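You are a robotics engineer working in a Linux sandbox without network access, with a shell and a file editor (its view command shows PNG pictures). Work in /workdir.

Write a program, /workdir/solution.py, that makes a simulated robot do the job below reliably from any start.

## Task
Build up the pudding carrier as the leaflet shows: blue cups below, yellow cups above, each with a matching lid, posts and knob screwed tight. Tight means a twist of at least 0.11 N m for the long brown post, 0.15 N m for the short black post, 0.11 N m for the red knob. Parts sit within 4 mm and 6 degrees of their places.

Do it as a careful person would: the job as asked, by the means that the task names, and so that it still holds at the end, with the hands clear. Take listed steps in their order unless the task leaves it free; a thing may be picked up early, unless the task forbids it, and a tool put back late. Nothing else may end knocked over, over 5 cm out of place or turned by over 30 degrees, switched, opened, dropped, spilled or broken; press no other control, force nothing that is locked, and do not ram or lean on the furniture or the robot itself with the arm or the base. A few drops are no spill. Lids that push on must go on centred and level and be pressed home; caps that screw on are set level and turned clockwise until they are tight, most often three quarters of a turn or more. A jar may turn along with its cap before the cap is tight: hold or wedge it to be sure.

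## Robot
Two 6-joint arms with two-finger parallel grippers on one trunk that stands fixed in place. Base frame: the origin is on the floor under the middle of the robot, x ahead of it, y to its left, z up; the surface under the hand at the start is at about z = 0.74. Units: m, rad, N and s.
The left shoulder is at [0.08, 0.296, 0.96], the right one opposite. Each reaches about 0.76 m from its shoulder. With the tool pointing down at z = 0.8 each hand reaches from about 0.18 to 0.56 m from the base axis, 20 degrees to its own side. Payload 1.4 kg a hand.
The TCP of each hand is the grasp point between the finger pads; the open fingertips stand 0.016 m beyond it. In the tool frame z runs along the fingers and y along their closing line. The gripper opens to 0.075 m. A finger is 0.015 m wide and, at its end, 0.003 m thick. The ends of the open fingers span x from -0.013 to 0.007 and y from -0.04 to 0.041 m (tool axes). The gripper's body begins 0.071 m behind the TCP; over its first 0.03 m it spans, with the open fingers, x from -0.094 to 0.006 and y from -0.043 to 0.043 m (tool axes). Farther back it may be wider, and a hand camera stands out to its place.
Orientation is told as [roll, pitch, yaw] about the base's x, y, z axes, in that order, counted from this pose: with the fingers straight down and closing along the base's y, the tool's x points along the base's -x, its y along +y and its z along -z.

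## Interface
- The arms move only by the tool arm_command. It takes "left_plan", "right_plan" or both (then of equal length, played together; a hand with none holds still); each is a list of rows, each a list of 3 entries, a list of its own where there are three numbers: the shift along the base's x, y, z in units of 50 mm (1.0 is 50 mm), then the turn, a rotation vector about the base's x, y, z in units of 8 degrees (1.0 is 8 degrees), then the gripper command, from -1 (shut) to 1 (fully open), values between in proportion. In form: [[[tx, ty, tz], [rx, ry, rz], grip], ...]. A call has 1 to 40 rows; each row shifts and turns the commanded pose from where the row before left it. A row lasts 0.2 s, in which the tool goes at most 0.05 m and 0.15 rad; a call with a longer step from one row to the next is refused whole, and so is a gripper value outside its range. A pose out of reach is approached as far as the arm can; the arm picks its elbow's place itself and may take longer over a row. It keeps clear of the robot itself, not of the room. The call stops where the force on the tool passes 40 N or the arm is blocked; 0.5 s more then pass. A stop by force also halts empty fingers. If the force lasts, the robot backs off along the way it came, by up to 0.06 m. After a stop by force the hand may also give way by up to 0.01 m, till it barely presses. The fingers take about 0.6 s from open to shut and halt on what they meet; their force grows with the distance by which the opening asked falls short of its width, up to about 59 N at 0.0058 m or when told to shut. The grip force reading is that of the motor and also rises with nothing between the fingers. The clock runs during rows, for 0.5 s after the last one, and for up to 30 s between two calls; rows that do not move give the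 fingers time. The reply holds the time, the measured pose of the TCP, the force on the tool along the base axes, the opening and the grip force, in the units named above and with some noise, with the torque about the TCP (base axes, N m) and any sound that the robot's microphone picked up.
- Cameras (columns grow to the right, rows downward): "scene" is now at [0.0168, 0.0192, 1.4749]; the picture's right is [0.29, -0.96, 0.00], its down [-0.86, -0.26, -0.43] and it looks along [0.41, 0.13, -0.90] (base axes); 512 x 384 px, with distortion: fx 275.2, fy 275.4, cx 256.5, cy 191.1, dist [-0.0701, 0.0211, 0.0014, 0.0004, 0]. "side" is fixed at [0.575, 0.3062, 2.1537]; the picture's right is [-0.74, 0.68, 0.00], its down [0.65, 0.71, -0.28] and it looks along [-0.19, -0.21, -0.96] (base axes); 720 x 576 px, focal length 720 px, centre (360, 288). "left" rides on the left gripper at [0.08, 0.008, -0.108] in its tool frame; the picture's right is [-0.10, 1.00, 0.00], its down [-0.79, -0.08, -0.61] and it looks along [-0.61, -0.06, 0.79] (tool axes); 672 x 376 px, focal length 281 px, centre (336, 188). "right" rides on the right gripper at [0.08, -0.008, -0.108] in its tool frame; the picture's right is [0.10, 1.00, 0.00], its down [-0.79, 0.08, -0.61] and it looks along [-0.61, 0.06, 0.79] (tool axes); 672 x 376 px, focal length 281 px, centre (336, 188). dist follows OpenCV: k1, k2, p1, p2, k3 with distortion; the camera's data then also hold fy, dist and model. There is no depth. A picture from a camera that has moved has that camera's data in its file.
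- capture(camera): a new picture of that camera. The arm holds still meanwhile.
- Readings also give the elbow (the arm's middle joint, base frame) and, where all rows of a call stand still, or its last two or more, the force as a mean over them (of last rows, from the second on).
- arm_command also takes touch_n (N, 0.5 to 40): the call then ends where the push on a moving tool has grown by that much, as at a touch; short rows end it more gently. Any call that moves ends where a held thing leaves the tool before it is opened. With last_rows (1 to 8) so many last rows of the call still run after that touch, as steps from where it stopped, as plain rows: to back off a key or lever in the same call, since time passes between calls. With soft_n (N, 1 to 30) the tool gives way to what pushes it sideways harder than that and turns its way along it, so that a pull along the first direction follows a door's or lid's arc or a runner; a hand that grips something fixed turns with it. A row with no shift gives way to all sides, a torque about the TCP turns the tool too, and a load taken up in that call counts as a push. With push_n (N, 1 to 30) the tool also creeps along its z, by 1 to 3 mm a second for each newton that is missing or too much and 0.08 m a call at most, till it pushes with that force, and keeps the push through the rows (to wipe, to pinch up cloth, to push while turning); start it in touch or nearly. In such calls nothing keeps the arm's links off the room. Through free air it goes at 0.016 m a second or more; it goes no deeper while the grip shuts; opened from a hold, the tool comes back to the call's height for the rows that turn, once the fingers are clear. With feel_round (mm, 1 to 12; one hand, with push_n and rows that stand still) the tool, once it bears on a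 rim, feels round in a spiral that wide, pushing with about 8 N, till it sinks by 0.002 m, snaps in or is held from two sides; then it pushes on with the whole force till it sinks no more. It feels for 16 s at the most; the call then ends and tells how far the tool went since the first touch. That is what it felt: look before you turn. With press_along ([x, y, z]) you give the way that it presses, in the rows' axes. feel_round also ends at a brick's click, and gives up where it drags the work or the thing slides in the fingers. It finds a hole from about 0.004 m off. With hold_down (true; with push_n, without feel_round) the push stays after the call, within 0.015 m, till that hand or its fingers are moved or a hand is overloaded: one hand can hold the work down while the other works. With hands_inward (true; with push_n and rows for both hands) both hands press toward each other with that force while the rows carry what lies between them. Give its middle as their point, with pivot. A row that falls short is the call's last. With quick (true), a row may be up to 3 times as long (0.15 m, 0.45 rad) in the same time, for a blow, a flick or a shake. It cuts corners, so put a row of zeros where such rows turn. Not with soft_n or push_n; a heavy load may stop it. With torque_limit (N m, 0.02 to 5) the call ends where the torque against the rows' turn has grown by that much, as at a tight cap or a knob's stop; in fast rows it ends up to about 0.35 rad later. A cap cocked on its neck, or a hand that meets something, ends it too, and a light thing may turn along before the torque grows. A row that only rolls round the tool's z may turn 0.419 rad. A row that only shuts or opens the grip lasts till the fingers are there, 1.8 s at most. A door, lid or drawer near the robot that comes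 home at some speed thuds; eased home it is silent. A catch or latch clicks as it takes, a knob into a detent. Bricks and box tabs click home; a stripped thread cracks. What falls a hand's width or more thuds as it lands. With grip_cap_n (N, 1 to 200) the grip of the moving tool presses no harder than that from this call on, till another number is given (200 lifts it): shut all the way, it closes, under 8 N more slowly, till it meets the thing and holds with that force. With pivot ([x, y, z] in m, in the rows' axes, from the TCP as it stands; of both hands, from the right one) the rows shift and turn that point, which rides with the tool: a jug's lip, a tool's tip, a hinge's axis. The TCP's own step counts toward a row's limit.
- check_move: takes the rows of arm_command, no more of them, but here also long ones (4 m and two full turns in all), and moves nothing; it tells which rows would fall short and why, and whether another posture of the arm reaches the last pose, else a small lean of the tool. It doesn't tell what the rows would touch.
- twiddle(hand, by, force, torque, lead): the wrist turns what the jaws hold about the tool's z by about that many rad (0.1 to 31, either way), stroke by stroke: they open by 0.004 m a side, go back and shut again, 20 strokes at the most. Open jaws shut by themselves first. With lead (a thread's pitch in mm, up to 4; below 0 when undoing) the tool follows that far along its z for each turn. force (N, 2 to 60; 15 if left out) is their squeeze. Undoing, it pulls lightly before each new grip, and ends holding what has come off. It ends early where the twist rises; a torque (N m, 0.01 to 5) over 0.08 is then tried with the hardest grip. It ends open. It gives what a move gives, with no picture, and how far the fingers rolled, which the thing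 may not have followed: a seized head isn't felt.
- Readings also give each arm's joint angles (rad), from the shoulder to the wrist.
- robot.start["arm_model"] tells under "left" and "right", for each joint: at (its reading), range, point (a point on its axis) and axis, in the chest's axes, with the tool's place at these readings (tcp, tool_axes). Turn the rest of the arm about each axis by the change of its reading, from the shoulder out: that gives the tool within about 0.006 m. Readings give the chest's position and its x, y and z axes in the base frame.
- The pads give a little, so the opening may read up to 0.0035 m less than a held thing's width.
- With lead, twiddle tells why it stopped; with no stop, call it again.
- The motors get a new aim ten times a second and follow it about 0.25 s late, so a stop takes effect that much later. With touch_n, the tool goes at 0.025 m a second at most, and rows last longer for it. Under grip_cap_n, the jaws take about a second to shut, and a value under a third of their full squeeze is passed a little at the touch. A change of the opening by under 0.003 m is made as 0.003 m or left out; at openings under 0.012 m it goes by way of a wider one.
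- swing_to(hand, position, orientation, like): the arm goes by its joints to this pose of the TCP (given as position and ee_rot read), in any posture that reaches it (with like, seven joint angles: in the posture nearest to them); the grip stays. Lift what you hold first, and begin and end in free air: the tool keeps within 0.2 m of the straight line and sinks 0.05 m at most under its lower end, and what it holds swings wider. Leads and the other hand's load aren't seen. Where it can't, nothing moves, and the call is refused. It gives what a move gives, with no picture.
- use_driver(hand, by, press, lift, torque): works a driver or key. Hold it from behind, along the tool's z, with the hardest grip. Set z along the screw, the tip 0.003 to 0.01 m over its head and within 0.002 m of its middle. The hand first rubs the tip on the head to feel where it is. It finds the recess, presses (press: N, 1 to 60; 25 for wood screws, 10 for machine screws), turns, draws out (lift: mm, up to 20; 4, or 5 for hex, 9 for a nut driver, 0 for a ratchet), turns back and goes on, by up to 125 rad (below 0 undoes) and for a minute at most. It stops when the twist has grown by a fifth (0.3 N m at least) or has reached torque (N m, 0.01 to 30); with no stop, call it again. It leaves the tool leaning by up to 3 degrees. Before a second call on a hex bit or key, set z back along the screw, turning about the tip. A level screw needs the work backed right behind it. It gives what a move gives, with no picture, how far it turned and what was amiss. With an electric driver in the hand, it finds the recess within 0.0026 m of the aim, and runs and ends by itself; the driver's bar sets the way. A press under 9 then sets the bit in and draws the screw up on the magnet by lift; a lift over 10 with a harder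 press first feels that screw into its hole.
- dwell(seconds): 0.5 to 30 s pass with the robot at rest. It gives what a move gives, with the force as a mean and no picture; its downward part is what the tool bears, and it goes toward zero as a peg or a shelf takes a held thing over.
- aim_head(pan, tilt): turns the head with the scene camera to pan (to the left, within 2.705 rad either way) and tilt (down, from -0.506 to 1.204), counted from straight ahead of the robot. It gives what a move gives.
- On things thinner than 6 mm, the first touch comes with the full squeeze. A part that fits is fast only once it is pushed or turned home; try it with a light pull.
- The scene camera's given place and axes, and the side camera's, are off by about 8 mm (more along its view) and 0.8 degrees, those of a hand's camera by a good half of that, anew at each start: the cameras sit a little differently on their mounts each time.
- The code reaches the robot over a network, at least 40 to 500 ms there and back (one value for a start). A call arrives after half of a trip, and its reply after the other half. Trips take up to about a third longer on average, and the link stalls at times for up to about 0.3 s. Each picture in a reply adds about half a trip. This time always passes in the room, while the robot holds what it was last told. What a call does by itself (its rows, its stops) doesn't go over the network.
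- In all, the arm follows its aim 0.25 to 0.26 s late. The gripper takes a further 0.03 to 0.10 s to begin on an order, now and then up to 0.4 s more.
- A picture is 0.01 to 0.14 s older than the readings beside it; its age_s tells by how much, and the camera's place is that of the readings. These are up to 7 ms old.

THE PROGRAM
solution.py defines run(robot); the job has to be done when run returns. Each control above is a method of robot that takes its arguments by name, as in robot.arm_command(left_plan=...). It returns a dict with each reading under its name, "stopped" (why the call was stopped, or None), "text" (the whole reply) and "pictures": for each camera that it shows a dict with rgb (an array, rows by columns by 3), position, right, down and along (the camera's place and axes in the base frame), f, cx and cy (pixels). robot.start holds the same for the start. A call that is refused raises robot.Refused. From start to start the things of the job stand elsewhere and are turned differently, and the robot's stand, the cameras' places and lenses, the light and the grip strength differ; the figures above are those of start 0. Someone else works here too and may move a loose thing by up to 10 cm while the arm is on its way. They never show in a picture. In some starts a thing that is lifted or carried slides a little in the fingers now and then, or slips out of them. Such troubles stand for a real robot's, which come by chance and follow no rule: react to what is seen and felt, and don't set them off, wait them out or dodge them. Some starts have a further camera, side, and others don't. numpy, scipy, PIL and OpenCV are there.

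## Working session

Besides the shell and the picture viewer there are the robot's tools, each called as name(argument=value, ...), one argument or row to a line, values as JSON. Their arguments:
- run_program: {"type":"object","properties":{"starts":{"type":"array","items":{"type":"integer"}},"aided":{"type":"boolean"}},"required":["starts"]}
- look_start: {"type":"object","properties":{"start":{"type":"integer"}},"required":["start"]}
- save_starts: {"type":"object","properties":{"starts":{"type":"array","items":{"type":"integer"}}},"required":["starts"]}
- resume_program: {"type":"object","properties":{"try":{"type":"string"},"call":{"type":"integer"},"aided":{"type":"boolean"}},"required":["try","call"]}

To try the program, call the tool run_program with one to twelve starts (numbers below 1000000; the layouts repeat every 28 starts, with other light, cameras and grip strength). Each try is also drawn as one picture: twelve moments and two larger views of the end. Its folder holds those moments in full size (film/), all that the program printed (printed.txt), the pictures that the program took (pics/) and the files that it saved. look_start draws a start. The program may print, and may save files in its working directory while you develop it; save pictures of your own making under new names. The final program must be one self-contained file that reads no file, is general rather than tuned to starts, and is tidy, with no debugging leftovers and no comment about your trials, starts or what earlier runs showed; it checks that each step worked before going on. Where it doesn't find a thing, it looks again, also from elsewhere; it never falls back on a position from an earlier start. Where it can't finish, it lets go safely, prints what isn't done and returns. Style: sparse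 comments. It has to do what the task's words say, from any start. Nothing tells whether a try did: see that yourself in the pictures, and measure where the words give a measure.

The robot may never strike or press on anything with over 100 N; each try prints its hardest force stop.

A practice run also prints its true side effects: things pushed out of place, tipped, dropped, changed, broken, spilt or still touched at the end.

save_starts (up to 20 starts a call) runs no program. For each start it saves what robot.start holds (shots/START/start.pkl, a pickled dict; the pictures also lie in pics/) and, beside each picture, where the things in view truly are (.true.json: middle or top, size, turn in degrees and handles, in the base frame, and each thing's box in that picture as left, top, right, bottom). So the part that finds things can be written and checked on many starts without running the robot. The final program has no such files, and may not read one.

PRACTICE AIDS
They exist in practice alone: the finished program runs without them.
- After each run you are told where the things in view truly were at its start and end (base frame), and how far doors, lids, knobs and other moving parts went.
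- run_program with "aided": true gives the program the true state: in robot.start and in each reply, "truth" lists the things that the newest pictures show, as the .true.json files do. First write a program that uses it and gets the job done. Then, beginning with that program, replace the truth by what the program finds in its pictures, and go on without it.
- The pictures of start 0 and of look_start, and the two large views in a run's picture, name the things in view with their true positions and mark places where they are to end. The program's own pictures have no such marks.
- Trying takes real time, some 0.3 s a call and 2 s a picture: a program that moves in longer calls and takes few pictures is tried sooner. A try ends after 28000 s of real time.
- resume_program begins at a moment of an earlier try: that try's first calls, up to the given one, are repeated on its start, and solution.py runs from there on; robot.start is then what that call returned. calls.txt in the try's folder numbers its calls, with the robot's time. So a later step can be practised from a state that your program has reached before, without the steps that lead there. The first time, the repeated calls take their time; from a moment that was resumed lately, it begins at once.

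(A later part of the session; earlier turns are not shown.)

```bash
cd /workdir && cat src/job.py src/dev.py src/devlog.py src/devview.py
```

```text
from screw import *

PATIENCE = 14
SNUGLY, ALLOWED = (0.003, 4 * DEGREE), (0.004, 6 * DEGREE)


class Place:
    """A place in the carrier, on the thing in the place under it. rim: the height of a rim round it;
    tip: that of a stud through it; rest: that at which its part lands on the stud; twist: how it is tightened, if at all."""

    def __init__(self, name, under=None, offset=(0, 0, 0), rim=0.0, tip=0.0, rest=0.001, twist=None):
        self.name, self.under, self.offset, self.rim, self.tip, self.rest, self.twist = name, under, offset, rim, tip, rest, twist
        self.thing, self.tight, self.amiss, self.tries = None, False, False, 0

    def site(self):
        return (self.under.thing.pose if self.under.thing else self.under.site()) @ pose(None, self.offset)

    @property
    def done(self):
        return self.thing is not None and (self.tight or not self.twist)

    def errors(self):
        """How far its thing is off sideways and in height, how it leans and, if that matters, how it is turned."""
        D, fold = inv(self.site()) @ self.thing.pose, 2 * np.pi / (self.thing.kind.folds or np.inf)
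        turn = (np.arctan2(D[1, 0], D[0, 0]) + fold / 2) % fold - fold / 2 if fold else 0.0
        return np.array([np.hypot(*D[:2, 3]), D[2, 3], tilt_of(D), turn])

    def holds(self, distance, angle):
        aside, above, lean, turn = np.abs(self.errors())
        return aside < distance and above < (distance - 0.0005 if self.done else 0.008) and max(lean, turn) < angle


def leaflet(base):
    """The places in the order of the leaflet, those of a kind together."""
    def level(colour, plate, height):
        cups = [Place(colour + " cup", plate, (*centre / 1000, height), rim=0.0065) for centre in RING_CENTRES]
        return cups + [Place(colour + " lid", cup, (0, 0, 0.036), rim=0.006) for cup in cups]

    tier = Place("tier", base, (0, 0, 0.085), tip=0.032)
    return [Place("long post", base, (0, 0, 0.013), tip=0.012, rest=0.004, twist=Twist(0.11, 0.25, 60, push=8)), *level("blue", base, 0.013),
            tier, *level("yellow", tier, 0.003),
            Place("short post", base, (0, 0, 0.105), tip=0.012, rest=0.004, twist=Twist(0.15, 0.2, 60)),
            Place("knob", base, (0, 0, 0.169), tip=0.012, rest=0.006, twist=Twist(0.11, 0.16, 32))]


class Job(Fitter):
    def __init__(self, robot):
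        super().__init__(robot)
        self.ground = Place("base")
        self.places, self.reachable = leaflet(self.ground), {}
        self.inspected = True

    def next_place(self):
        """Of the places of a kind, the far ones are filled first."""
        empty = [p for p in self.places if not p.done]
        return max((p for p in empty if p.name == empty[0].name), key=lambda p: p.site()[0, 3], default=None)

    def spare_parts(self):
        return self.loose(*(p.name for p in self.places if not p.thing))

    def from_post(self, thing):
        return np.hypot(*(thing.middle - self.base.middle)[:2])

    def outlook(self, thing):
        """The last place that a thing may go to, and the things as they will stand by then."""
        empty = [p for p in self.places if not p.thing]
        last = max(i for i, p in enumerate(empty) if p.name == thing.kind.name)
        return empty[last].site(), self.world.things + [Thing(KINDS[p.name], p.site(), None) for p in empty[:last]]

    def gets_cut_off(self, thing):
        """Whether the growing carrier would make a thing harder to get at than it is now."""
        goal, later = self.outlook(thing)
        known = np.linalg.norm(thing.middle - self.reachable.get(thing, 0)) < 0.01
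        if known or self.from_post(thing) > 0.25 or len(later) == len(self.world.things):
            return False
        with self.planner.imagining(later, -0.002):
            then = self.planner.route(thing, goal).cost
        if then > REGRASP_COST + 1 and self.planner.route(thing, goal, later).cost + 1 < then:
            return True
        if np.isfinite(then):
            self.reachable[thing] = thing.middle
        return False

    def look_ahead(self, place):
        """Puts aside what lies on the carrier and what the carrier would put out of reach."""
        for thing in sorted(self.spare_parts(), key=lambda t: -t.middle[2]):
            if thing in self.world.things:
                if self.from_post(thing) < BASE.radius and thing.kind.name != place.name or self.gets_cut_off(thing):
                    say("stage", thing.kind.name, thing.middle)  #dev
                    self.move_aside(thing)

    def move_aside(self, thing):
        thing, leg = self.take(thing, lambda t: self.route(t, *self.outlook(t)))
        self.set_down(self.drives[leg.hand], thing, lambda: leg.end)
        self.look(leg.hand)

    def route(self, thing, goal, later=None):
        leg = self.planner.route(thing, goal, later)
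        if not leg:
            self.make_room(thing, goal)
            raise Setback(f"the {thing.kind.name} can't be gripped where it lies")
        return leg

    def make_room(self, thing, goal):
        """For a thing that no grip reaches: looks again, moves what is in the way, or else makes do with less room."""
        hand = self.nearer_hand(thing.middle)
        if self.planner.clearance(hand, self.world.arms[hand].q[None], MAX_OPENING)[0] < 0.005:
            self.withdraw(self.drives[hand])
        self.look_anew(hand, thing)
        if thing not in self.world.things or self.planner.route(thing, goal):
            return
        for other in sorted(self.spare_parts(), key=lambda t: np.linalg.norm(t.middle - thing.middle)):
            if other is not thing and cdist([other.middle], [thing.middle, goal[:3, 3]]).min() < other.shape.radius + 0.13:
                with self.planner.imagining([t for t in self.world.things if t is not other]):
                    in_the_way = self.planner.route(thing, goal)
                if in_the_way and self.planner.route(other, *self.outlook(other)):
                    self.move_aside(other)
                    return
        self.planner.slack = min(self.planner.slack + 0.002, 0.006)

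    def choose(self, place):
        """The loose part that is best brought to a place."""
        self.search(lambda: self.loose(place.name))
        things = sorted(self.loose(place.name), key=lambda t: (self.from_post(t) > BASE.radius, self.planner.taking_cost(t)))
        if not things:
            raise Setback(f"no {place.name} is to be seen", 4)
        return next((t for t in things if len(things) > 1 and self.planner.route(t, place.site())), things[0])

    def bring(self, place):
        """Gets a part into a hand, held so that it can be left at its place."""
        for _ in range(5):
            goal = place.site()
            thing, leg = self.take(self.choose(place), lambda t: self.route(t, goal))
            if leg.end is goal:
                return self.drives[leg.hand], thing
            self.set_down(self.drives[leg.hand], thing, lambda: leg.end)
            self.look(leg.hand)
        raise Setback(f"the {place.name} can't be got into the right grip")

    def fill(self, place):
        drive, thing = self.bring(place)
        if place.tip:
            self.slide_on(drive, thing, place.site, place.tip, place.rest, place.under.thing)
        else:
            self.set_down(drive, thing, place.site, place.rim, place.under.thing)
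            self.jostled(0.0005, 0.005, 0.05)
            if not place.under.thing.kind.folds:
                self.world.loosen(place.under.thing, [0.0007, 0.0007, 0], 0)
        place.thing, place.tries, self.planner.slack = thing, place.tries + 1, 0.0
        self.look(drive.hand)
        say("  set", place.name, self.seen(thing), getattr(thing.fit, "score", 0), place.errors() * (1000, 1000, 57.3, 57.3), (thing.pose - place.site())[:3, 3] * 1000)  #dev
        if not self.sits(place, SNUGLY if place.tries < 3 else ALLOWED, [drive.hand] * 2):
            self.vacate(place)
            raise Setback(f"the {place.name} doesn't sit in its place")

    def sits(self, place, limits, hands):
        """Whether a part is seen to sit in its place, in the last picture or in a new one from each of some hands."""
        thing = place.thing
        for hand in [None, *hands]:
            if hand:
                self.park(other_than(hand))
                self.look_anew(hand, thing)
                say("  again", place.name, self.seen(thing), getattr(thing.fit, "score", 0), place.errors() * (1000, 1000, 57.3, 57.3))  #dev
            if self.seen(thing) and place.holds(*limits):
                self.seat(place)
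                return True
        return False

    def seat(self, place):
        """What sits in its place is level, and a stud centres it."""
        sideways, height = 0.0004 if place.tip else 1, 0.0005 if place.done else 1
        self.world.pin(place.thing, place.under.thing, pose(None, place.offset), [sideways, sideways, height, 0.006, 0.006, 9])
        place.thing.settled, place.amiss = True, False

    def vacate(self, place):
        """A part that is out of its place counts as loose again, and so does what is on it."""
        for above in self.places:
            if above.under is place and above.thing:
                self.vacate(above)
        thing, place.thing, place.tight = place.thing, None, False
        self.world.hand_over(thing, None)
        if thing.seen_at < self.world.clock - 2:
            self.missed_at = thing.middle
            self.world.forget(thing)

    def covered(self, place):
        """Whether a part is screwed tight or shut in by later ones."""
        return place.tight or any(p.thing for p in self.places[self.places.index(place) + 1:] if place.tip or p.name == "tier")

    def missed(self, place, times):
        """Whether a part that should show has failed to in more than so many pictures."""
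        return place.thing is not None and place.thing.misses > times and not self.covered(place)

    def inspect(self):
        """Looks the carrier over from both sides, and more closely at whatever seems amiss."""
        filled = [p for p in self.places if p.thing]
        top = np.r_[self.base.middle[:2], max((p.thing.middle[2] for p in filled if p.rim), default=BOARD)]
        for hand, side in SIDE.items():
            self.park(other_than(hand))
            self.view_from(hand, top, [0.2, 0.24], lambda sight: 4 * (1 - sight @ unit((0.5, -0.7 * side, -0.8))), self.world.things)
        say("inspect", [(p.name, p.thing.misses, self.world.clock - p.thing.seen_at, (p.errors() * (1000, 1000, 57.3, 57.3)).round(1).tolist()) for p in filled])  #dev
        for place in filled:
            thing = place.thing
            if thing and (self.missed(place, 1) or not place.holds(*ALLOWED)):
                hand, thing.misses, thing.settled = self.nearer_hand(thing.middle - self.base.middle), 0, bool(place.tip)
                if self.sits(place, ALLOWED, [hand, other_than(hand), hand]) or not self.missed(place, 1) and place.holds(*ALLOWED):
                    thing.settled = True
                elif self.covered(place):
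                    place.amiss = True
                else:
                    self.vacate(place)
                thing.misses = 0

    def recover(self):
        """Empties the hands and gets them clear."""
        for hand, drive in self.drives.items():
            thing = self.planner.held_by(hand)
            if thing:
                drive.send([], 3, touching=True, expect=[""])
                self.look(hand)
                if self.seen(thing) or drive.arm.width > thing.held_width - 0.004:
                    drive.follow(self.planner.lifting(hand, LIFT), speed=GENTLE, touching=True)
                    self.put_aside(drive, thing)
                    continue
                self.missed_at = thing.middle
                self.world.forget(thing)
            if drive.grip == -1:
                drive.open(opening_for(drive.arm.width))
            if self.planner.clearance(hand, drive.arm.q[None], drive.arm.width)[0] < 0.012:
                self.withdraw(drive)

    def step(self):
        """Does the next thing that there is to do; tells whether there was one."""
        if self.ground.thing is None:
            self.survey()
            self.ground.thing = self.base
            return True
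        place = self.next_place()
        if not self.inspected or any(self.missed(p, 5) for p in self.places):
            self.inspected = True
            self.inspect()
        elif place is None:
            return False
        elif place.thing is None:
            if self.missed_at is not None:
                self.search(lambda: not self.world.wanted())
            self.look_ahead(place)
            self.fill(place)
            self.inspected = not (place.rim and self.next_place() and self.next_place().tip)
        else:
            self.screw(place.thing, place.site, place.twist)
            place.tight = True
            self.seat(place)
            self.inspected = self.next_place() is not None
        return True

    def build(self):
        """Goes on step by step, till all is done or too many steps in a row have brought nothing new."""
        troubled, record, patience = False, 0, PATIENCE
        while patience > 0:
            progress = sum(p.done + (p.thing is not None) for p in self.places)
            record, patience = (progress, PATIENCE) if progress > record else (record, patience - 1)
            try:
                if troubled:
                    near = any(np.linalg.norm((arm.tool[:3, 3] - self.world.home)[:2]) < 0.16 for arm in self.world.arms.values())
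                    self.inspected &= not (near and any(p.thing and p.rim for p in self.places))
                    self.recover()
                troubled = False
                if not self.step():
                    break
                self.robot.checkpoint(self)  #dev
            except (Setback, self.robot.Refused) as setback:
                print("Setback:", setback)
                say("SETBACK", setback)  #dev
                troubled, patience = True, patience + 1 - getattr(setback, "weight", 1)

    def finish(self):
        """Leaves the hands empty and clear, and tells what isn't done."""
        for action in (self.recover, *(lambda hand=hand: self.park(hand) for hand in SIDE)):
            with contextlib.suppress(Setback, self.robot.Refused):
                action()
        undone = [f"the {p.name} is " + ("not tight" if p.thing and not p.done else "not in its place")
                  for p in self.places if not p.done or p.amiss]
        print("Not done: " + "; ".join(undone) if undone else "The pudding carrier is built.")


def run(robot):
    job = Job(robot)
    try:
        job.build()
    finally:
        job.finish()
import os, json, traceback
from devview import *
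import devview
class Dev(Logged):
    t=0
    def __init__(s,robot):
        super().__init__(robot); devview.CLOCK[0]=s; os.makedirs('o',exist_ok=True); s.truth=None
    def put(s,name,kw,rep):
        s.t=rep.get('time_s',s.t); s.truth=rep.get('truth') or getattr(s,'truth',None); super().put(name,kw,rep)
    def drawn(s,W,view):
        cv2.imwrite('o/%04d.jpg'%s.n,overlay(W,view),[cv2.IMWRITE_JPEG_QUALITY,88])
    def checkpoint(s,job,tag=''):
        job.robot=None
        for d in job.drives.values(): d.robot=None
        P=job.planner; keep=P.grips,P.skins; P.grips=P.skins=None; L=job.world.lenses; job.world.lenses={}
        pickle.dump(job,open('cp_%04d.pkl'%s.n,'wb')); P.grips,P.skins=keep; job.world.lenses=L
        s.attach(job); say('checkpoint',tag)
    def attach(s,job):
        job.robot=s
        for d in job.drives.values(): d.robot=s
    def restore(s,run,n):
        job=pickle.load(open('/workdir/runs/%s/cp_%04d.pkl'%(run,n),'rb')); s.n=n; s.attach(job)
        P=type(job.planner)(job.world); job.planner.grips,job.planner.skins=P.grips,P.skins
        for t in job.world.things: t.kind=KINDS[t.kind.name]; t.shape=t.kind.shape
        return job
    def report(s,W):
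        if s.truth:
            out,extra=compare(W,s.truth)
            say('truth:',' '.join('%s %s'%(n[:2]+n.split()[-1][:1],'MISSING' if d is None else '(%.0f %.0f %.0f %.0f)%d'%(*d,tl,b.sightings)) for n,d,tl,t,b in out),'extra',[(t.kind.name,t.middle.round(2).tolist(),t.sightings) for t in extra])
    def yaws(s):
        return [next((int(t['yaw']) for t in s.truth or [] if k in t['name']),None) for k in ('long','tier','short','knob')]
    def stroke(s,J,S,limit,reached,stopped,reply):
        h=S.drive.hand; b=J.base.pose; tier=[t for t in J.world.of('tier') if t.placed]
        say('  stroke %.2f %5.1f %4.0f %s Tz %.2f F %.0f'%(limit,reached/DEGREE,S.turned/DEGREE,'trip' if stopped and 'torque' in stopped else stopped,reply[h+'_torque'][2],reply[h+'_grip_force']),s.yaws(),'z %.1f'%(S.thing.T[2,3]*1000),'base',(b[:2,3]-J.world.home[:2])*1000,'%.1f'%(np.arctan2(b[1,0],b[0,0])/DEGREE),*['tier %.1f'%((between(b,t.pose)[5]/DEGREE+60)%120-60) for t in tier])
import pickle, time, cv2, numpy as np
class Logged:
    def __init__(s, robot):
        s.r=robot; s.start=robot.start; s.Refused=robot.Refused; s.f=open('log.pkl','wb'); s.n=0
        s.put('start',{},robot.start)
    def put(s,name,kw,rep):
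        d=dict(rep)
        d['pictures']={c:{**p,'rgb':cv2.imencode('.png',p['rgb'])[1]} for c,p in rep.get('pictures',{}).items()}
        pickle.dump((name,kw,d),s.f); s.f.flush()
    def note(s,tag,**kw):
        pickle.dump(('note:'+tag,kw,{}),s.f); s.f.flush()
    def __getattr__(s,name):
        def f(**kw):
            s.n+=1
            rep=getattr(s.r,name)(**kw); s.put(name,kw,rep); return rep
        return f
def readlog(path):
    if not path.endswith('.pkl'): path+='/log.pkl'
    out=[]
    with open(path,'rb') as f:
        while True:
            try: out.append(pickle.load(f))
            except EOFError: break
    return out
def pic(p):
    return {**p,'rgb':cv2.imdecode(p['rgb'],1)} if p['rgb'].ndim<3 else p
from world import *
from devlog import *
def overlay(W,view,s=1,gamma=.7,things=None):
    im=cv2.resize((255*(view.rgb[...,::-1]/255)**gamma).astype(np.uint8),None,fx=s,fy=s,interpolation=cv2.INTER_CUBIC)
    c=cv2.resize((view.cover<8).astype(np.uint8),im.shape[1::-1],interpolation=cv2.INTER_NEAREST); im[(c!=cv2.erode(c,np.ones((2,2))))]=(255,255,0)
    back=inv(view.camera.pose)
    for t in things or W.things:
        T=back@t.pose
        if apply(T,t.shape.middle)[2]<.03: continue
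        e=view.edges(t.shape,T,W.others(view,t,T))
        for u in e.uv:
            x,y=np.round((u+.5)*s-.5).astype(int); im[y:y+1+(s>1.5),x:x+1+(s>1.5)]=(0,255,0) if t.seen_at==W.clock else (255,0,255)
    return im[::-1,::-1].copy() if view.rgb.shape[1]==672 else im
NAMES={'blue cup lid':'blue lid','yellow cup lid':'yellow lid','blue pudding cup':'blue cup','yellow pudding cup':'yellow cup','long brown post':'long post','short black post':'short post','red knob':'knob','upper tier':'tier'}
def compare(W,truth):
    out=[];used=set()
    for t in truth:
        n=NAMES.get(t['name']); c=np.array(t['centre']); L=W.of(n)
        b=min(L,key=lambda x:np.linalg.norm(x.middle-c)) if L else None
        if b is None or np.linalg.norm(b.middle-c)>.04: out.append((n,None,None,t,None)); continue
        used.add(b); out.append((n,(b.middle-c)*1000,np.degrees(tilt_of(b.pose))-t['tilt'],t,b))
    return out,[t for t in W.things if t not in used and t.kind.name!='base']
def feed(W,rep,cmd=None):
    for h in SIDE:
        q=ik(h,read_pose(rep,h))[0]; lag=ik(h,cmd[h])[0]-q if cmd and h in cmd else np.zeros(6)
        W.move_arm(h,q,lag,rep[h+'_grip_width'])
CLOCK=[None]
def say(*a):
    def f(x):
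        if isinstance(x,np.ndarray): return np.array2string(x,precision=3 if np.abs(x).max()<2 and x.size==3 else 1,suppress_small=True,max_line_width=200)
        if isinstance(x,(float,np.floating)): return '%.2f'%x
        return str(x)
    r=CLOCK[0]
    with open('dev.txt','a') as o: print(('%d|%.0f'%(r.n,r.t) if r else ''),*map(f,a),file=o)
```

```bash
cd /workdir && ls runs | tail -15 && grep -n -B8 -A10 SETBACK runs/024_start7/dev.txt | cut -c1-220 | head -60; echo ------; grep -n -B8 -A10 SETBACK runs/024_start15/dev.txt | cut -c1-220 | head -50
```

```text
022_start5
023_start10
023_start2
024_start11
024_start12
024_start13
024_start15
024_start16
024_start17
024_start3
024_start4
024_start6
024_start7
024_start8
024_start9
168-457|849   in hand True 0.63 [    9.8     0.2    28.1   722.7 -2705.8  -117.1] [0.6 0.4 0.6 4.7 4.2 8.2]
169-458|851   over [-0.386 -0.91   0.488]
170-459|852   down [-0.007 -0.473 -0.438]
171-463|856   set yellow cup True 0.77 [ 0.2 -0.5  0.6  0. ] [ 0.192  0.109 -0.525]
172-463|856 checkpoint 
173-463|856 take yellow lid right [ 0.355 -0.323  0.767] cost 0.80 tilt 0.04 tool 40.00 [0.509 0.094 0.878]
174-472|872   closed 15.00 left [-0.501  0.072  0.155]
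175-474|873   in hand True 0.70 [   14.8    -0.5    27.7 -1579.  -2041.7   519. ] [  0.6   1.2   0.7  11.2  11.9 147.4]
176:474|873 SETBACK the yellow lid can't be set down as it is held
177-479|886   in hand True 0.70 [   14.7    -0.3    27.6 -1577.8 -2042.5   519.1] [  0.5   1.    0.6   6.8   6.7 147.1]
178-481|888   in hand True 0.74 [   14.8    -0.2    27.3 -1574.1 -2044.3   519.7] [  0.4   0.9   0.6   5.8   5.6 147. ]
179-482|889   down [ 1.036  1.879 -0.301]
180-486|893 take yellow lid left [0.421 0.214 0.767] cost 0.57 tilt 0.28 tool 19.75 [0.509 0.094 0.878]
181-494|913   closed 14.70 left [ 1.092 -0.083  0.244]
182-496|914   in hand True 0.82 [    8.1    -0.2    28.   2751.2 -1136.   -472. ] [  0.6   0.7   0.8  13.1  12.4 145.6]
183-498|922   in hand True 0.87 [    8.     -0.2    28.2  2756.3 -1135.1  -469.4] [  0.5   0.7   0.7   9.4   9.7 145.6]
184-500|924   in hand True 0.84 [    8.1    -0.2    28.2  2755.4 -1134.3  -472.9] [  0.5   0.6   0.7   7.9   7.8 145.6]
185-500|924   over [ 0.7 -0.4  2.1]
186-501|926   down [-0.048  0.156  0.67 ]
------
41-173|394   stroke 0.07  10.1 1421 trip Tz -0.11 F 17 [164, -90, -90, -143] z 12.1 base [2.  2.1] -0.4
42-181|411   stroke 0.25  20.5 1441 trip Tz -0.03 F 56 [144, -90, -90, -143] z 11.9 base [1.5 1.7] -0.5
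43-190|421   stroke 0.25   0.1 1441 trip Tz -0.03 F 56 [144, -90, -90, -143] z 11.6 base [1.2 0.8] -0.6
44-201|434   stroke 0.25   3.1 1445 trip Tz -0.04 F 56 [144, -90, -90, -143] z 11.4 base [1.3 0.9] -0.5
45-202|436 checkpoint 
46-202|436 take blue cup right [ 0.387 -0.331  0.775] cost 0.72 tilt 0.03 tool 19.97 [0.454 0.092 0.767]
47-210|452   closed 54.10 left [-0.371 -0.308  0.87 ]
48-212|454   in hand False 0.56 [    6.     -0.1    26.4 -1413.1 -2453.1   246.8] [ 1.7  1.6  1.5 40.4 40.4  8.2]
49:212|454 SETBACK no free way for the right arm
50-217|466   in hand True 0.56 [    6.     -1.1    26.7 -1411.3 -2443.3   235.4] [0.8 1.  0.9 7.6 9.  8.2]
51-219|468   in hand False 0.56 [    6.     -1.1    26.7 -1411.2 -2443.2   235.5] [0.8 1.  0.9 7.6 9.  8.2]
52-220|470   down [-0.1  2.2 -0.2]
53-224|475 take blue cup left [0.523 0.188 0.775] cost 0.00 tilt 0.05 tool 0.05 [0.453 0.092 0.767]
54-232|493   closed 54.10 left [-0.371  0.007  0.689]
55-234|494   in hand True 0.83 [   -3.      0.2    25.3 -1571.6  2716.4    -6.8] [0.5 0.6 0.9 7.3 8.5 8.3]
56-236|498   in hand True 0.82 [   -2.9     0.2    25.4 -1572.4  2717.8    -4.4] [0.4 0.6 0.8 5.4 6.1 8.3]
57-238|500   in hand True 0.84 [   -2.8     0.2    25.4 -1572.8  2719.     -3.5] [0.4 0.5 0.8 4.4 4.9 8.3]
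58-242|505   over [ 0.985 -0.147  0.596]
59-243|506   down [ 0.196  0.012 -0.635]
```

```bash
cd /workdir && grep -n -B6 -A8 SETBACK runs/024_start13/dev.txt | cut -c1-220 | head -70; echo -----; grep -n -A60 "screw knob" runs/024_start6/dev.txt | cut -c1-150; grep -n -B12 "screw knob" runs/024_start6/dev.txt | cut -c1-200
```

```text
4-53|136   closed 20.70 left [ 0.444 -0.079  0.648]
5-55|138   in hand True 0.87 [  40.3    0.3  -24.5   -1.  -870.7    8.5] [0.7 0.6 1.1 9.3 6.9 3.8]
6-57|144   in hand True 0.83 [  40.3    0.3  -24.4   -1.7 -872.9    8.2] [0.6 0.5 0.9 7.5 5.2 3.8]
7-59|146   in hand True 0.84 [  40.3    0.3  -24.4   -2.2 -873.4    8.2] [0.6 0.5 0.9 6.6 4.4 3.8]
8-60|149   down [-0.034  0.723 -0.588]
9-64|153 take long post right [0.669 0.064 0.767] cost 7.87 tilt 74.52 tool 53.67 [0.408 0.025 0.754]
10:67|173 SETBACK the long post has gone from its place
11-75|199 take blue cup left [0.61  0.097 0.775] cost 4.39 tilt 0.05 tool 29.95 [0.408 0.025 0.754]
12-83|244   closed 53.80 left [-0.217 -0.769 -0.096]
13-85|245   in hand True 0.71 [   12.5     0.7    26.6  -334.7 -2612.2   121.3] [1.  0.6 0.7 9.8 6.3 7.8]
14-87|251   in hand True 0.66 [   12.5     0.6    26.5  -335.7 -2606.8   115.9] [0.9 0.5 0.6 7.1 4.7 7.8]
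15-89|254   in hand True 0.59 [   12.5     0.5    26.5  -337.2 -2606.2   110.4] [0.8 0.5 0.6 6.2 4.  7.8]
16-90|256   down [ 0.427 -0.525 -0.066]
17:94|260 SETBACK the long post can't be gripped where it lies
18-94|260 take long post left [0.679 0.05  0.758] cost 10.87 tilt 92.67 tool 48.61 [0.448 0.163 0.768]
19-97|281 take long post left [ 0.698 -0.005  0.753] cost 11.79 tilt 90.99 tool 49.58 [0.448 0.215 0.754]
20-105|306   closed 23.50 left [-1.84  -0.182 -0.561]
21-107|307   in hand True 0.76 [ -44.5   -0.7   46.4 2469.9  787.6 1248.1] [  0.7   0.6   1.6   7.9   8.1 139.7]
22-109|314   in hand True 0.60 [ -44.5   -0.8   46.2 2472.4  789.  1244.3] [  0.5   0.5   1.3   6.3   6.6 139.7]
23-111|316   in hand True 0.59 [ -44.5   -0.7   45.9 2472.2  788.6 1243.2] [  0.5   0.5   1.2   5.5   5.8 139.7]
24-112|318   down [-1.6  0.1 -2.2]
25-116|322 take long post left [0.445 0.216 0.806] cost 0.22 tilt 0.25 tool 29.81 [ 0.529 -0.053  0.767]
-----
294:739|1535 screw knob left 125.00 30.00
295-752|1555   stroke 0.07   4.1    4 trip Tz -0.03 F 16 [-145, -104, 57, -58] z 173.6 base [-10.5  12.6] -16.2 tier 1.3
296-759|1567   stroke 0.07  34.4   39 trip Tz -0.01 F 16 [-145, -104, 57, -93] z 173.6 base [-10.4  12.6] -16.2 tier 1.3
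297-765|1583   stroke 0.07 125.1  164 None Tz 0.08 F 16 [-145, -104, 57, 142] z 173.3 base [-10.9  12.2] -16.2 tier 1.3
298-771|1601   stroke 0.07 125.3  289 None Tz 0.10 F 15 [-145, -104, 57, 15] z 172.9 base [-11.   12.2] -16.2 tier 1.3
299-780|1615   stroke 0.07   3.1  292 trip Tz 0.01 F 16 [-145, -104, 57, 12] z 172.7 base [-10.7  12.8] -16.2 tier 1.3
300-789|1625   stroke 0.07   4.4  296 trip Tz -0.04 F 16 [-145, -104, 57, 8] z 172.6 base [-10.4  12.9] -16.2 tier 1.3
301-793|1633   probe knob 0 2 2.0 T [20.  0. 30.] F [ 2.2 -1.7  0.3] lag [  0.9 -14.1   7.2  -1.4  -4.8  -2.8] [-145, -104, 57, 8] None None
302-794|1634   probe knob 0 4 3.9 T [10. 40. 30.] F [ 4.8 -3.1  1.2] lag [  2.3 -15.2   8.   -6.8  -7.2  -5.2] [-145, -104, 57, 8] None None
303-795|1636   probe knob 0 6 5.9 T [  0. -10.  10.] F [ 1.  -1.6 -1.4] lag [  2.7 -13.1   6.   -4.2  -7.8  -5.5] [-145, -104, 57, 8] None None
304-796|1638   probe knob 0 8 8.1 T [ 20. -20.  60.] F [ 2.8 -2.5 -0.4] lag [  3.9 -16.7  12.9 -13.5  -7.8  -3.5] [-145, -104, 57, 8] None None
305-797|1640   probe knob 0 10 9.7 T [30. 10. 20.] F [ 3.1 -2.2  1.1] lag [  1.2 -12.8   8.3  -6.   -6.6  -6.5] [-145, -104, 57, 8] None None
306-798|1642   probe knob 0 12 12.1 T [-10.  10.  40.] F [ 2.4 -2.   1.3] lag [  3.1 -15.7  14.6 -12.7  -6.6  -3. ] [-145, -104, 57, 8] None None
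307-799|1644   probe knob 0 14 14.0 T [-30. -30.  70.] F [ 0.1  0.1 -1.2] lag [  3.5 -10.2   3.5  -5.5  -8.5  -3.6] [-145, -104, 57, 8] None None
308-800|1646   probe knob 0 16 15.7 T [ 50. -10.  10.] F [ 1.1 -0.8  0. ] lag [  2.6 -13.1   9.3  -7.1  -7.5  -8.2] [-145, -104, 57, 8] None None
309-801|1648   probe knob 0 18 17.9 T [ 50. -20.  60.] F [ 3.7 -2.7  0.4] lag [  3.8 -15.   12.7 -10.9  -8.3  -7.2] [-145, -104, 57, 8] None None
310-802|1649   probe knob 0 20 20.0 T [30. 40. 60.] F [ 4.3 -2.   1.1] lag [  1.9 -12.7   3.1  -1.   -2.4  -4.2] [-145, -104, 57, 8] None None
311-803|1651   probe knob 0 22 22.0 T [-20. -20. -20.] F [ 1.  -3.2  0.1] lag [  1.9 -11.7   2.9   0.6  -4.8  -4.3] [-145, -104, 57, 8] None None
312-804|1653   probe knob 0 24 23.9 T [50. 10. 20.] F [ 2.1 -2.5  0.4] lag [  0.8 -12.3   5.1  -2.8  -4.1  -4.3] [-145, -104, 57, 8] None None
313-805|1655   probe knob 0 26 25.9 T [20.  0. 20.] F [ 1.  -0.9  0.6] lag [  3.4 -12.8   5.7  -3.8  -7.2  -6.6] [-145, -104, 57, 8] None None
314-806|1657   probe knob 0 28 27.9 T [30.  0. 40.] F [ 1.9 -2.3  0.3] lag [  3.7 -13.    6.   -4.2  -7.8  -6.8] [-145, -104, 57, 8] None None
315-807|1658   probe knob 0 30 30.1 T [ 30. -40.  50.] F [ 2.3 -1.1  0.6] lag [  3.9 -10.5   4.3  -2.7  -5.7  -3.8] [-145, -104, 57, 8] None None
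316-808|1660   probe knob 0 32 32.3 T [30.  0. 40.] F [ 1.7 -1.4 -0.3] lag [ 5.9 -4.6 -1.4  3.5 -6.3 -3.1] [-145, -104, 57, 8] None None
317-813|1669   probe knob 1 2 1.6 T [50. 80. 60.] F [ 1.4 -2.4 -1. ] lag [  4.8 -15.9  14.6 -14.9  -9.6 -13.4] [-145, -104, 57, 7] None None
318-814|1671   probe knob 1 4 3.9 T [ 60. 120.  40.] F [ 3.1 -3.1  1.3] lag [  6.1 -11.    6.1  -6.6 -10.1  -9.1] [-145, -104, 57, 4] None None
319-815|1673   probe knob 1 6 5.8 T [100.   0.  80.] F [ 4.5 -3.5  1.5] lag [  5.1 -13.9  11.8 -11.7  -6.6  -9.3] [-145, -104, 57, 2] None None
320-816|1675   probe knob 1 8 8.0 T [90. 20. 60.] F [ 3.3 -3.1  0.1] lag [  5.6 -10.    4.8  -5.5  -7.1  -7.4] [-145, -104, 57, 0] None None
321-817|1677   probe knob 1 10 9.9 T [50. 10. 80.] F [ 3.3 -3.7  0.3] lag [  5.9 -13.    9.9  -9.7  -7.7  -8.6] [-145, -104, 57, -2] None None
322-818|1678   probe knob 1 12 12.0 T [60. 10. 80.] F [ 3.6 -3.3  0.9] lag [  5.3 -11.5   7.4  -7.7  -5.5  -7.2] [-145, -104, 57, -4] None None
323-819|1680   probe knob 1 14 13.8 T [40. 30. 60.] F [ 3.7 -2.7  1.2] lag [  5.  -13.4  11.  -11.4  -6.1 -10.3] [-145, -104, 57, -6] None None
324-820|1682   probe knob 1 16 15.8 T [60. 50. 70.] F [ 3.1 -3.3 -0.1] lag [  6.2  -9.2   3.   -3.3  -8.9 -10.2] [-145, -104, 57, -8] None None
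325-821|1684   probe knob 1 18 18.1 T [ 70. -30.  80.] F [ 2.7 -2.5  0.1] lag [ 4.8 -9.9  4.7 -5.1 -3.9 -5.2] [-145, -104, 57, -10] None None
326-822|1686   probe knob 1 20 20.1 T [ 90. -20.  80.] F [ 3.4 -2.9  1.5] lag [  3.9 -11.4   7.1  -6.7  -3.3  -5.4] [-145, -104, 57, -12] None None
327-823|1688   probe knob 1 22 22.0 T [230. 150.   0.] F [ 4.8 -3.   1.7] lag [ 5.4 -5.8 -2.9  2.3 -7.4 -6.1] [-145, -104, 57, -14] None None
328-824|1690   probe knob 1 24 24.0 T [90. 20. 50.] F [ 0.2 -1.5  0.5] lag [ 6.  -7.1 -0.5  0.3 -7.2 -6.5] [-145, -104, 57, -16] None None
329-825|1692   probe knob 1 26 26.2 T [ 30. -30.  60.] F [-0.9 -0.7  0.1] lag [ 5.6 -8.5  1.8 -1.7 -5.1 -3.9] [-145, -104, 57, -18] None None
330-826|1694   probe knob 1 28 28.1 T [80.  0. 50.] F [ 3.  -3.   0.2] lag [ 5.9 -7.9  0.8 -1.  -5.9 -6.3] [-145, -104, 57, -20] None None
331-827|1695   probe knob 1 30 29.9 T [80. 60. 40.] F [ 1.8 -0.7  0.1] lag [  7.   -5.3  -1.4   1.4  -9.6 -10.3] [-145, -104, 57, -22] None None
332-828|1697   probe knob 1 32 31.8 T [  10. -110.  100.] F [-4.6  0.5  0.3] lag [  6.8  -1.7  -3.2   3.5  -7.8 -10.7] [-145, -104, 57, -24] None None
333-836|1712   stroke 0.50 -124.8  203 None Tz -0.05 F 29 [-145, -104, 57, 101] z 172.9 base [-10.7  12.9] -15.9 tier 1.0
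334-842|1727   stroke 0.50 -125.2   78 None Tz -0.08 F 29 [-145, -104, 57, -134] z 173.2 base [-10.5  13.5] -16.0 tier 1.2
335-849|1744   stroke 0.50 -125.3  -47 None Tz -0.01 F 29 [-145, -104, 57, -8] z 173.4 base [-10.5  13. ] -16.1 tier 1.3
336-855|1758   stroke 0.50 -125.3 -172 None Tz -0.03 F 28 [-145, -104, 57, 117] z 173.4 base [-10.5  12.3] -16.2 tier 1.2
337-860|1773   stroke 0.07 124.9  -47 None Tz 0.10 F 12 [-145, -104, 57, -9] z 173.3 base [-10.7  12.4] -16.3 tier 1.4
338-866|1790   stroke 0.07 124.9   78 None Tz 0.05 F 15 [-145, -104, 57, -134] z 173.1 base [-11.2  11.9] -16.4 tier 1.4
339-872|1808   stroke 0.07 124.9  202 None Tz 0.02 F 18 [-145, -104, 57, 101] z 172.7 base [-11.   12.1] -16.4 tier 1.4
340-879|1827   stroke 0.07 125.2  328 None Tz 0.05 F 16 [-145, -104, 57, -24] z 172.4 base [-10.6  12.6] -16.3 tier 1.4
341-885|1845   stroke 0.07 125.1  453 None Tz 0.04 F 17 [-145, -104, 57, -149] z 172.1 base [-10.8  12.3] -16.3 tier 1.4
342-891|1862   stroke 0.07 125.1  578 None Tz 0.06 F 16 [-145, -104, 57, 85] z 171.7 base [-10.9  11.9] -16.4 tier 1.4
343-897|1880   stroke 0.07 124.9  703 None Tz 0.08 F 15 [-145, -104, 57, -40] z 171.4 base [-10.7  12.2] -16.3 tier 1.5
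344-903|1899   stroke 0.07 125.2  828 None Tz 0.05 F 14 [-145, -104, 57, -165] z 171.1 base [-10.9  12. ] -16.4 tier 1.5
345-909|1917   stroke 0.07 125.2  953 None Tz 0.05 F 15 [-145, -104, 57, 69] z 170.7 base [-10.8  12.2] -16.4 tier 1.5
346-916|1937   stroke 0.07 125.2 1078 None Tz 0.01 F 16 [-145, -104, 57, -56] z 170.3 base [-10.9  12.1] -16.3 tier 1.6
347-922|1956   stroke 0.07 124.9 1203 None Tz 0.05 F 16 [-145, -104, 57, 179] z 169.9 base [-10.9  12.2] -16.4 tier 1.5
348-928|1975   stroke 0.07 125.2 1328 None Tz 0.03 F 13 [-145, -104, 57, 54] z 169.5 base [-10.9  11.9] -16.4 tier 1.5
349-934|1993   stroke 0.07 125.1 1453 None Tz 0.08 F 13 [-145, -104, 57, -70] z 169.2 base [-10.3  12.2] -16.4 tier 1.5
350-940|2012   stroke 0.07 125.1 1579 None Tz 0.08 F 15 [-145, -104, 57, 166] z 168.9 base [-10.9  11.7] -16.3 tier 1.5
351-946|2030   stroke 0.07 125.1 1704 None Tz 0.09 F 16 [-145, -104, 57, 40] z 168.6 base [-10.7  11.9] -16.2 tier 1.4
352-955|2053   stroke 0.07 125.2 1829 None Tz 0.10 F 14 [-145, -104, 57, -85] z 168.3 base [-10.7  12.4] -16.2 tier 1.3
353-961|2072   stroke 0.07 125.1 1954 None Tz 0.04 F 16 [-145, -104, 57, 150] z 168.0 base [-10.8  12.1] -16.1 tier 1.3
354-967|2085   stroke 0.07  28.2 1982 trip Tz -0.04 F 16 [-145, -104, 57, 122] z 168.0 base [-10.1  12.5] -15.5 tier 0.6
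282-723|1512   in hand True 0.72 [   11.8     0.4    24.  -1242.3 -2163.7   480.3] [  0.7   1.2   0.5  25.   24.3 139.7]
283-726|1521   own False [   11.8     0.4    24.  -1242.1 -2163.9   480.3] [  0.7   1.2   0.5  25.   24.3 139.7]
284-727|1521   in hand False 0.72 [   11.7     0.3    23.8 -1248.2 -2164.3   468.4] [  0.5   0.8   0.4  22.6  21.9 139.7]
285-729|1524   own False [   11.7     0.3    23.9 -1247.8 -2164.2   469.2] [  0.5   0.8   0.4  22.6  21.9 139.7]
286-730|1524   in hand True 0.82 [   11.6     0.3    23.9 -1251.1 -2164.1   462.3] [  0.5   0.7   0.4  21.2  19.9 139.7]
287-732|1528   over [-0.045 -0.656  1.623] [  0.5   0.7   0.5  21.2  19.8 139.9] turn [ 0.5 -0.1 44.7]
288-733|1529   slid [1.  1.1 5.1] turn [ 0.  -0.4 44.8]
289-734|1529   own False [   11.6     0.3    24.  -1250.9 -2164.3   462.7] [  1.1   1.2   1.1  29.2  28.2 139.7]
290-735|1529   in hand False 0.82 [   11.4     0.3    23.4 -1252.2 -2163.7   459.1] [  0.8   1.1   0.6  27.8  25.2 139.7]
291-735|1529   on stud 5.66 [0.1 0.1 5.7] 0.00 [  0.8   1.1   0.6  27.7  25.1 140. ]
292-739|1535   set knob True 0.77 [0.6 4.6 0.2 0. ] [ 0.1 -0.6  4.6]
293-739|1535 checkpoint 
294:739|1535 screw knob left 125.00 30.00
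```

```bash
cd /workdir && cp -r src src024 && cat ed.py && python -c "import pyflakes" ; python -c "import vulture"; python --version; grep -n "\.tag\|tag=" src/*.py | grep -v dev; grep -n "open_view\|View(" *.py src/*.py | head -30
```

```text
def sub(path,*pairs):
    path='/workdir/src/'+path; s=open(path).read()
    for a,b in zip(pairs[::2],pairs[1::2]):
        assert s.count(a)==1,(s.count(a),a)
        s=s.replace(a,b)
    open(path,'w').write(s)
Python 3.13.15
src/see.py:25:    def __init__(self, X, uv, normal, depth, weight, paints, tag=None):
src/see.py:26:        self.X, self.uv, self.normal, self.depth, self.weight, self.paints, self.tag = X, uv, normal, depth, weight, paints, tag
src/see0.py:36:        return dict(X=X[ok],uv=uv[ok],n=n[ok],w=w[ok],p=p[:,ok],tag=tag[ok],limb=limb[ok])
t_cal.py:17:                o=fit(View(pic(c['pic']),M[h]),S,fits[i],[.02]*3+[.1]*3,(2,2))
t_cal4.py:10:        o=fit(View(pic(caps[r['i']]['pic']),M[h]),S,T,[.02]*3+[.1]*3,(2,2)); r['T'],r['H']=o[:2]
t_fing.py:45:            v=View(d['pictures'][h]); v.planes[BLACK]=dark(d['pictures'][h]['rgb']); v.P=None; v.planes=[x if i==BLACK else None for i,x in enumerate(v.planes)]; obs.append([v,h,.075,None])
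t_fit.py:10:    v=View(dict(rgb=r['rgb']),lenses[r['c']]); v.cover=r['cover'].astype(np.float32); return v
t_fs.py:8:    view=View(p,Lens(p)); view.camera=W.head; W.find_stand(view)
t_fs2.py:9:    view=View(p,Lens(p)); view.camera=W.head
t_sc.py:16:    W.clock+=1; view=W.open_view(cam,pic(L[n][2]['pictures'][cam])); view.doubtful=[]
t_shapefit.py:30:        obs=[[View(pic(caps[i]['pic']),M[caps[i]['cam']]),T,(),i] for i,T,f,n in F[run] if f>.4][::2]
t_tp.py:10:        views.append((W,W.open_view(c,d['pictures'][c])))
t_v2.py:25:        p=pic(c['pic']); v=View(p,M[c['cam']]); T=inv(given_camera(p))@W; t=time.time()
t_v3.py:13:        p=pic(c['pic']); v=View(p,M[c['cam']]); T=inv(given_camera(p))@W
src/world.py:232:    def open_view(self, name, picture):
src/world.py:235:        view = View(picture, self.lenses[name])
src/world.py:518:        view = self.open_view(name, picture)Traceback (most recent call last):
  File "<string>", line 1, in <module>
    import pyflakes
ModuleNotFoundError: No module named 'pyflakes'
Traceback (most recent call last):
  File "<string>", line 1, in <module>
    import vulture
ModuleNotFoundError: No module named 'vulture'
```

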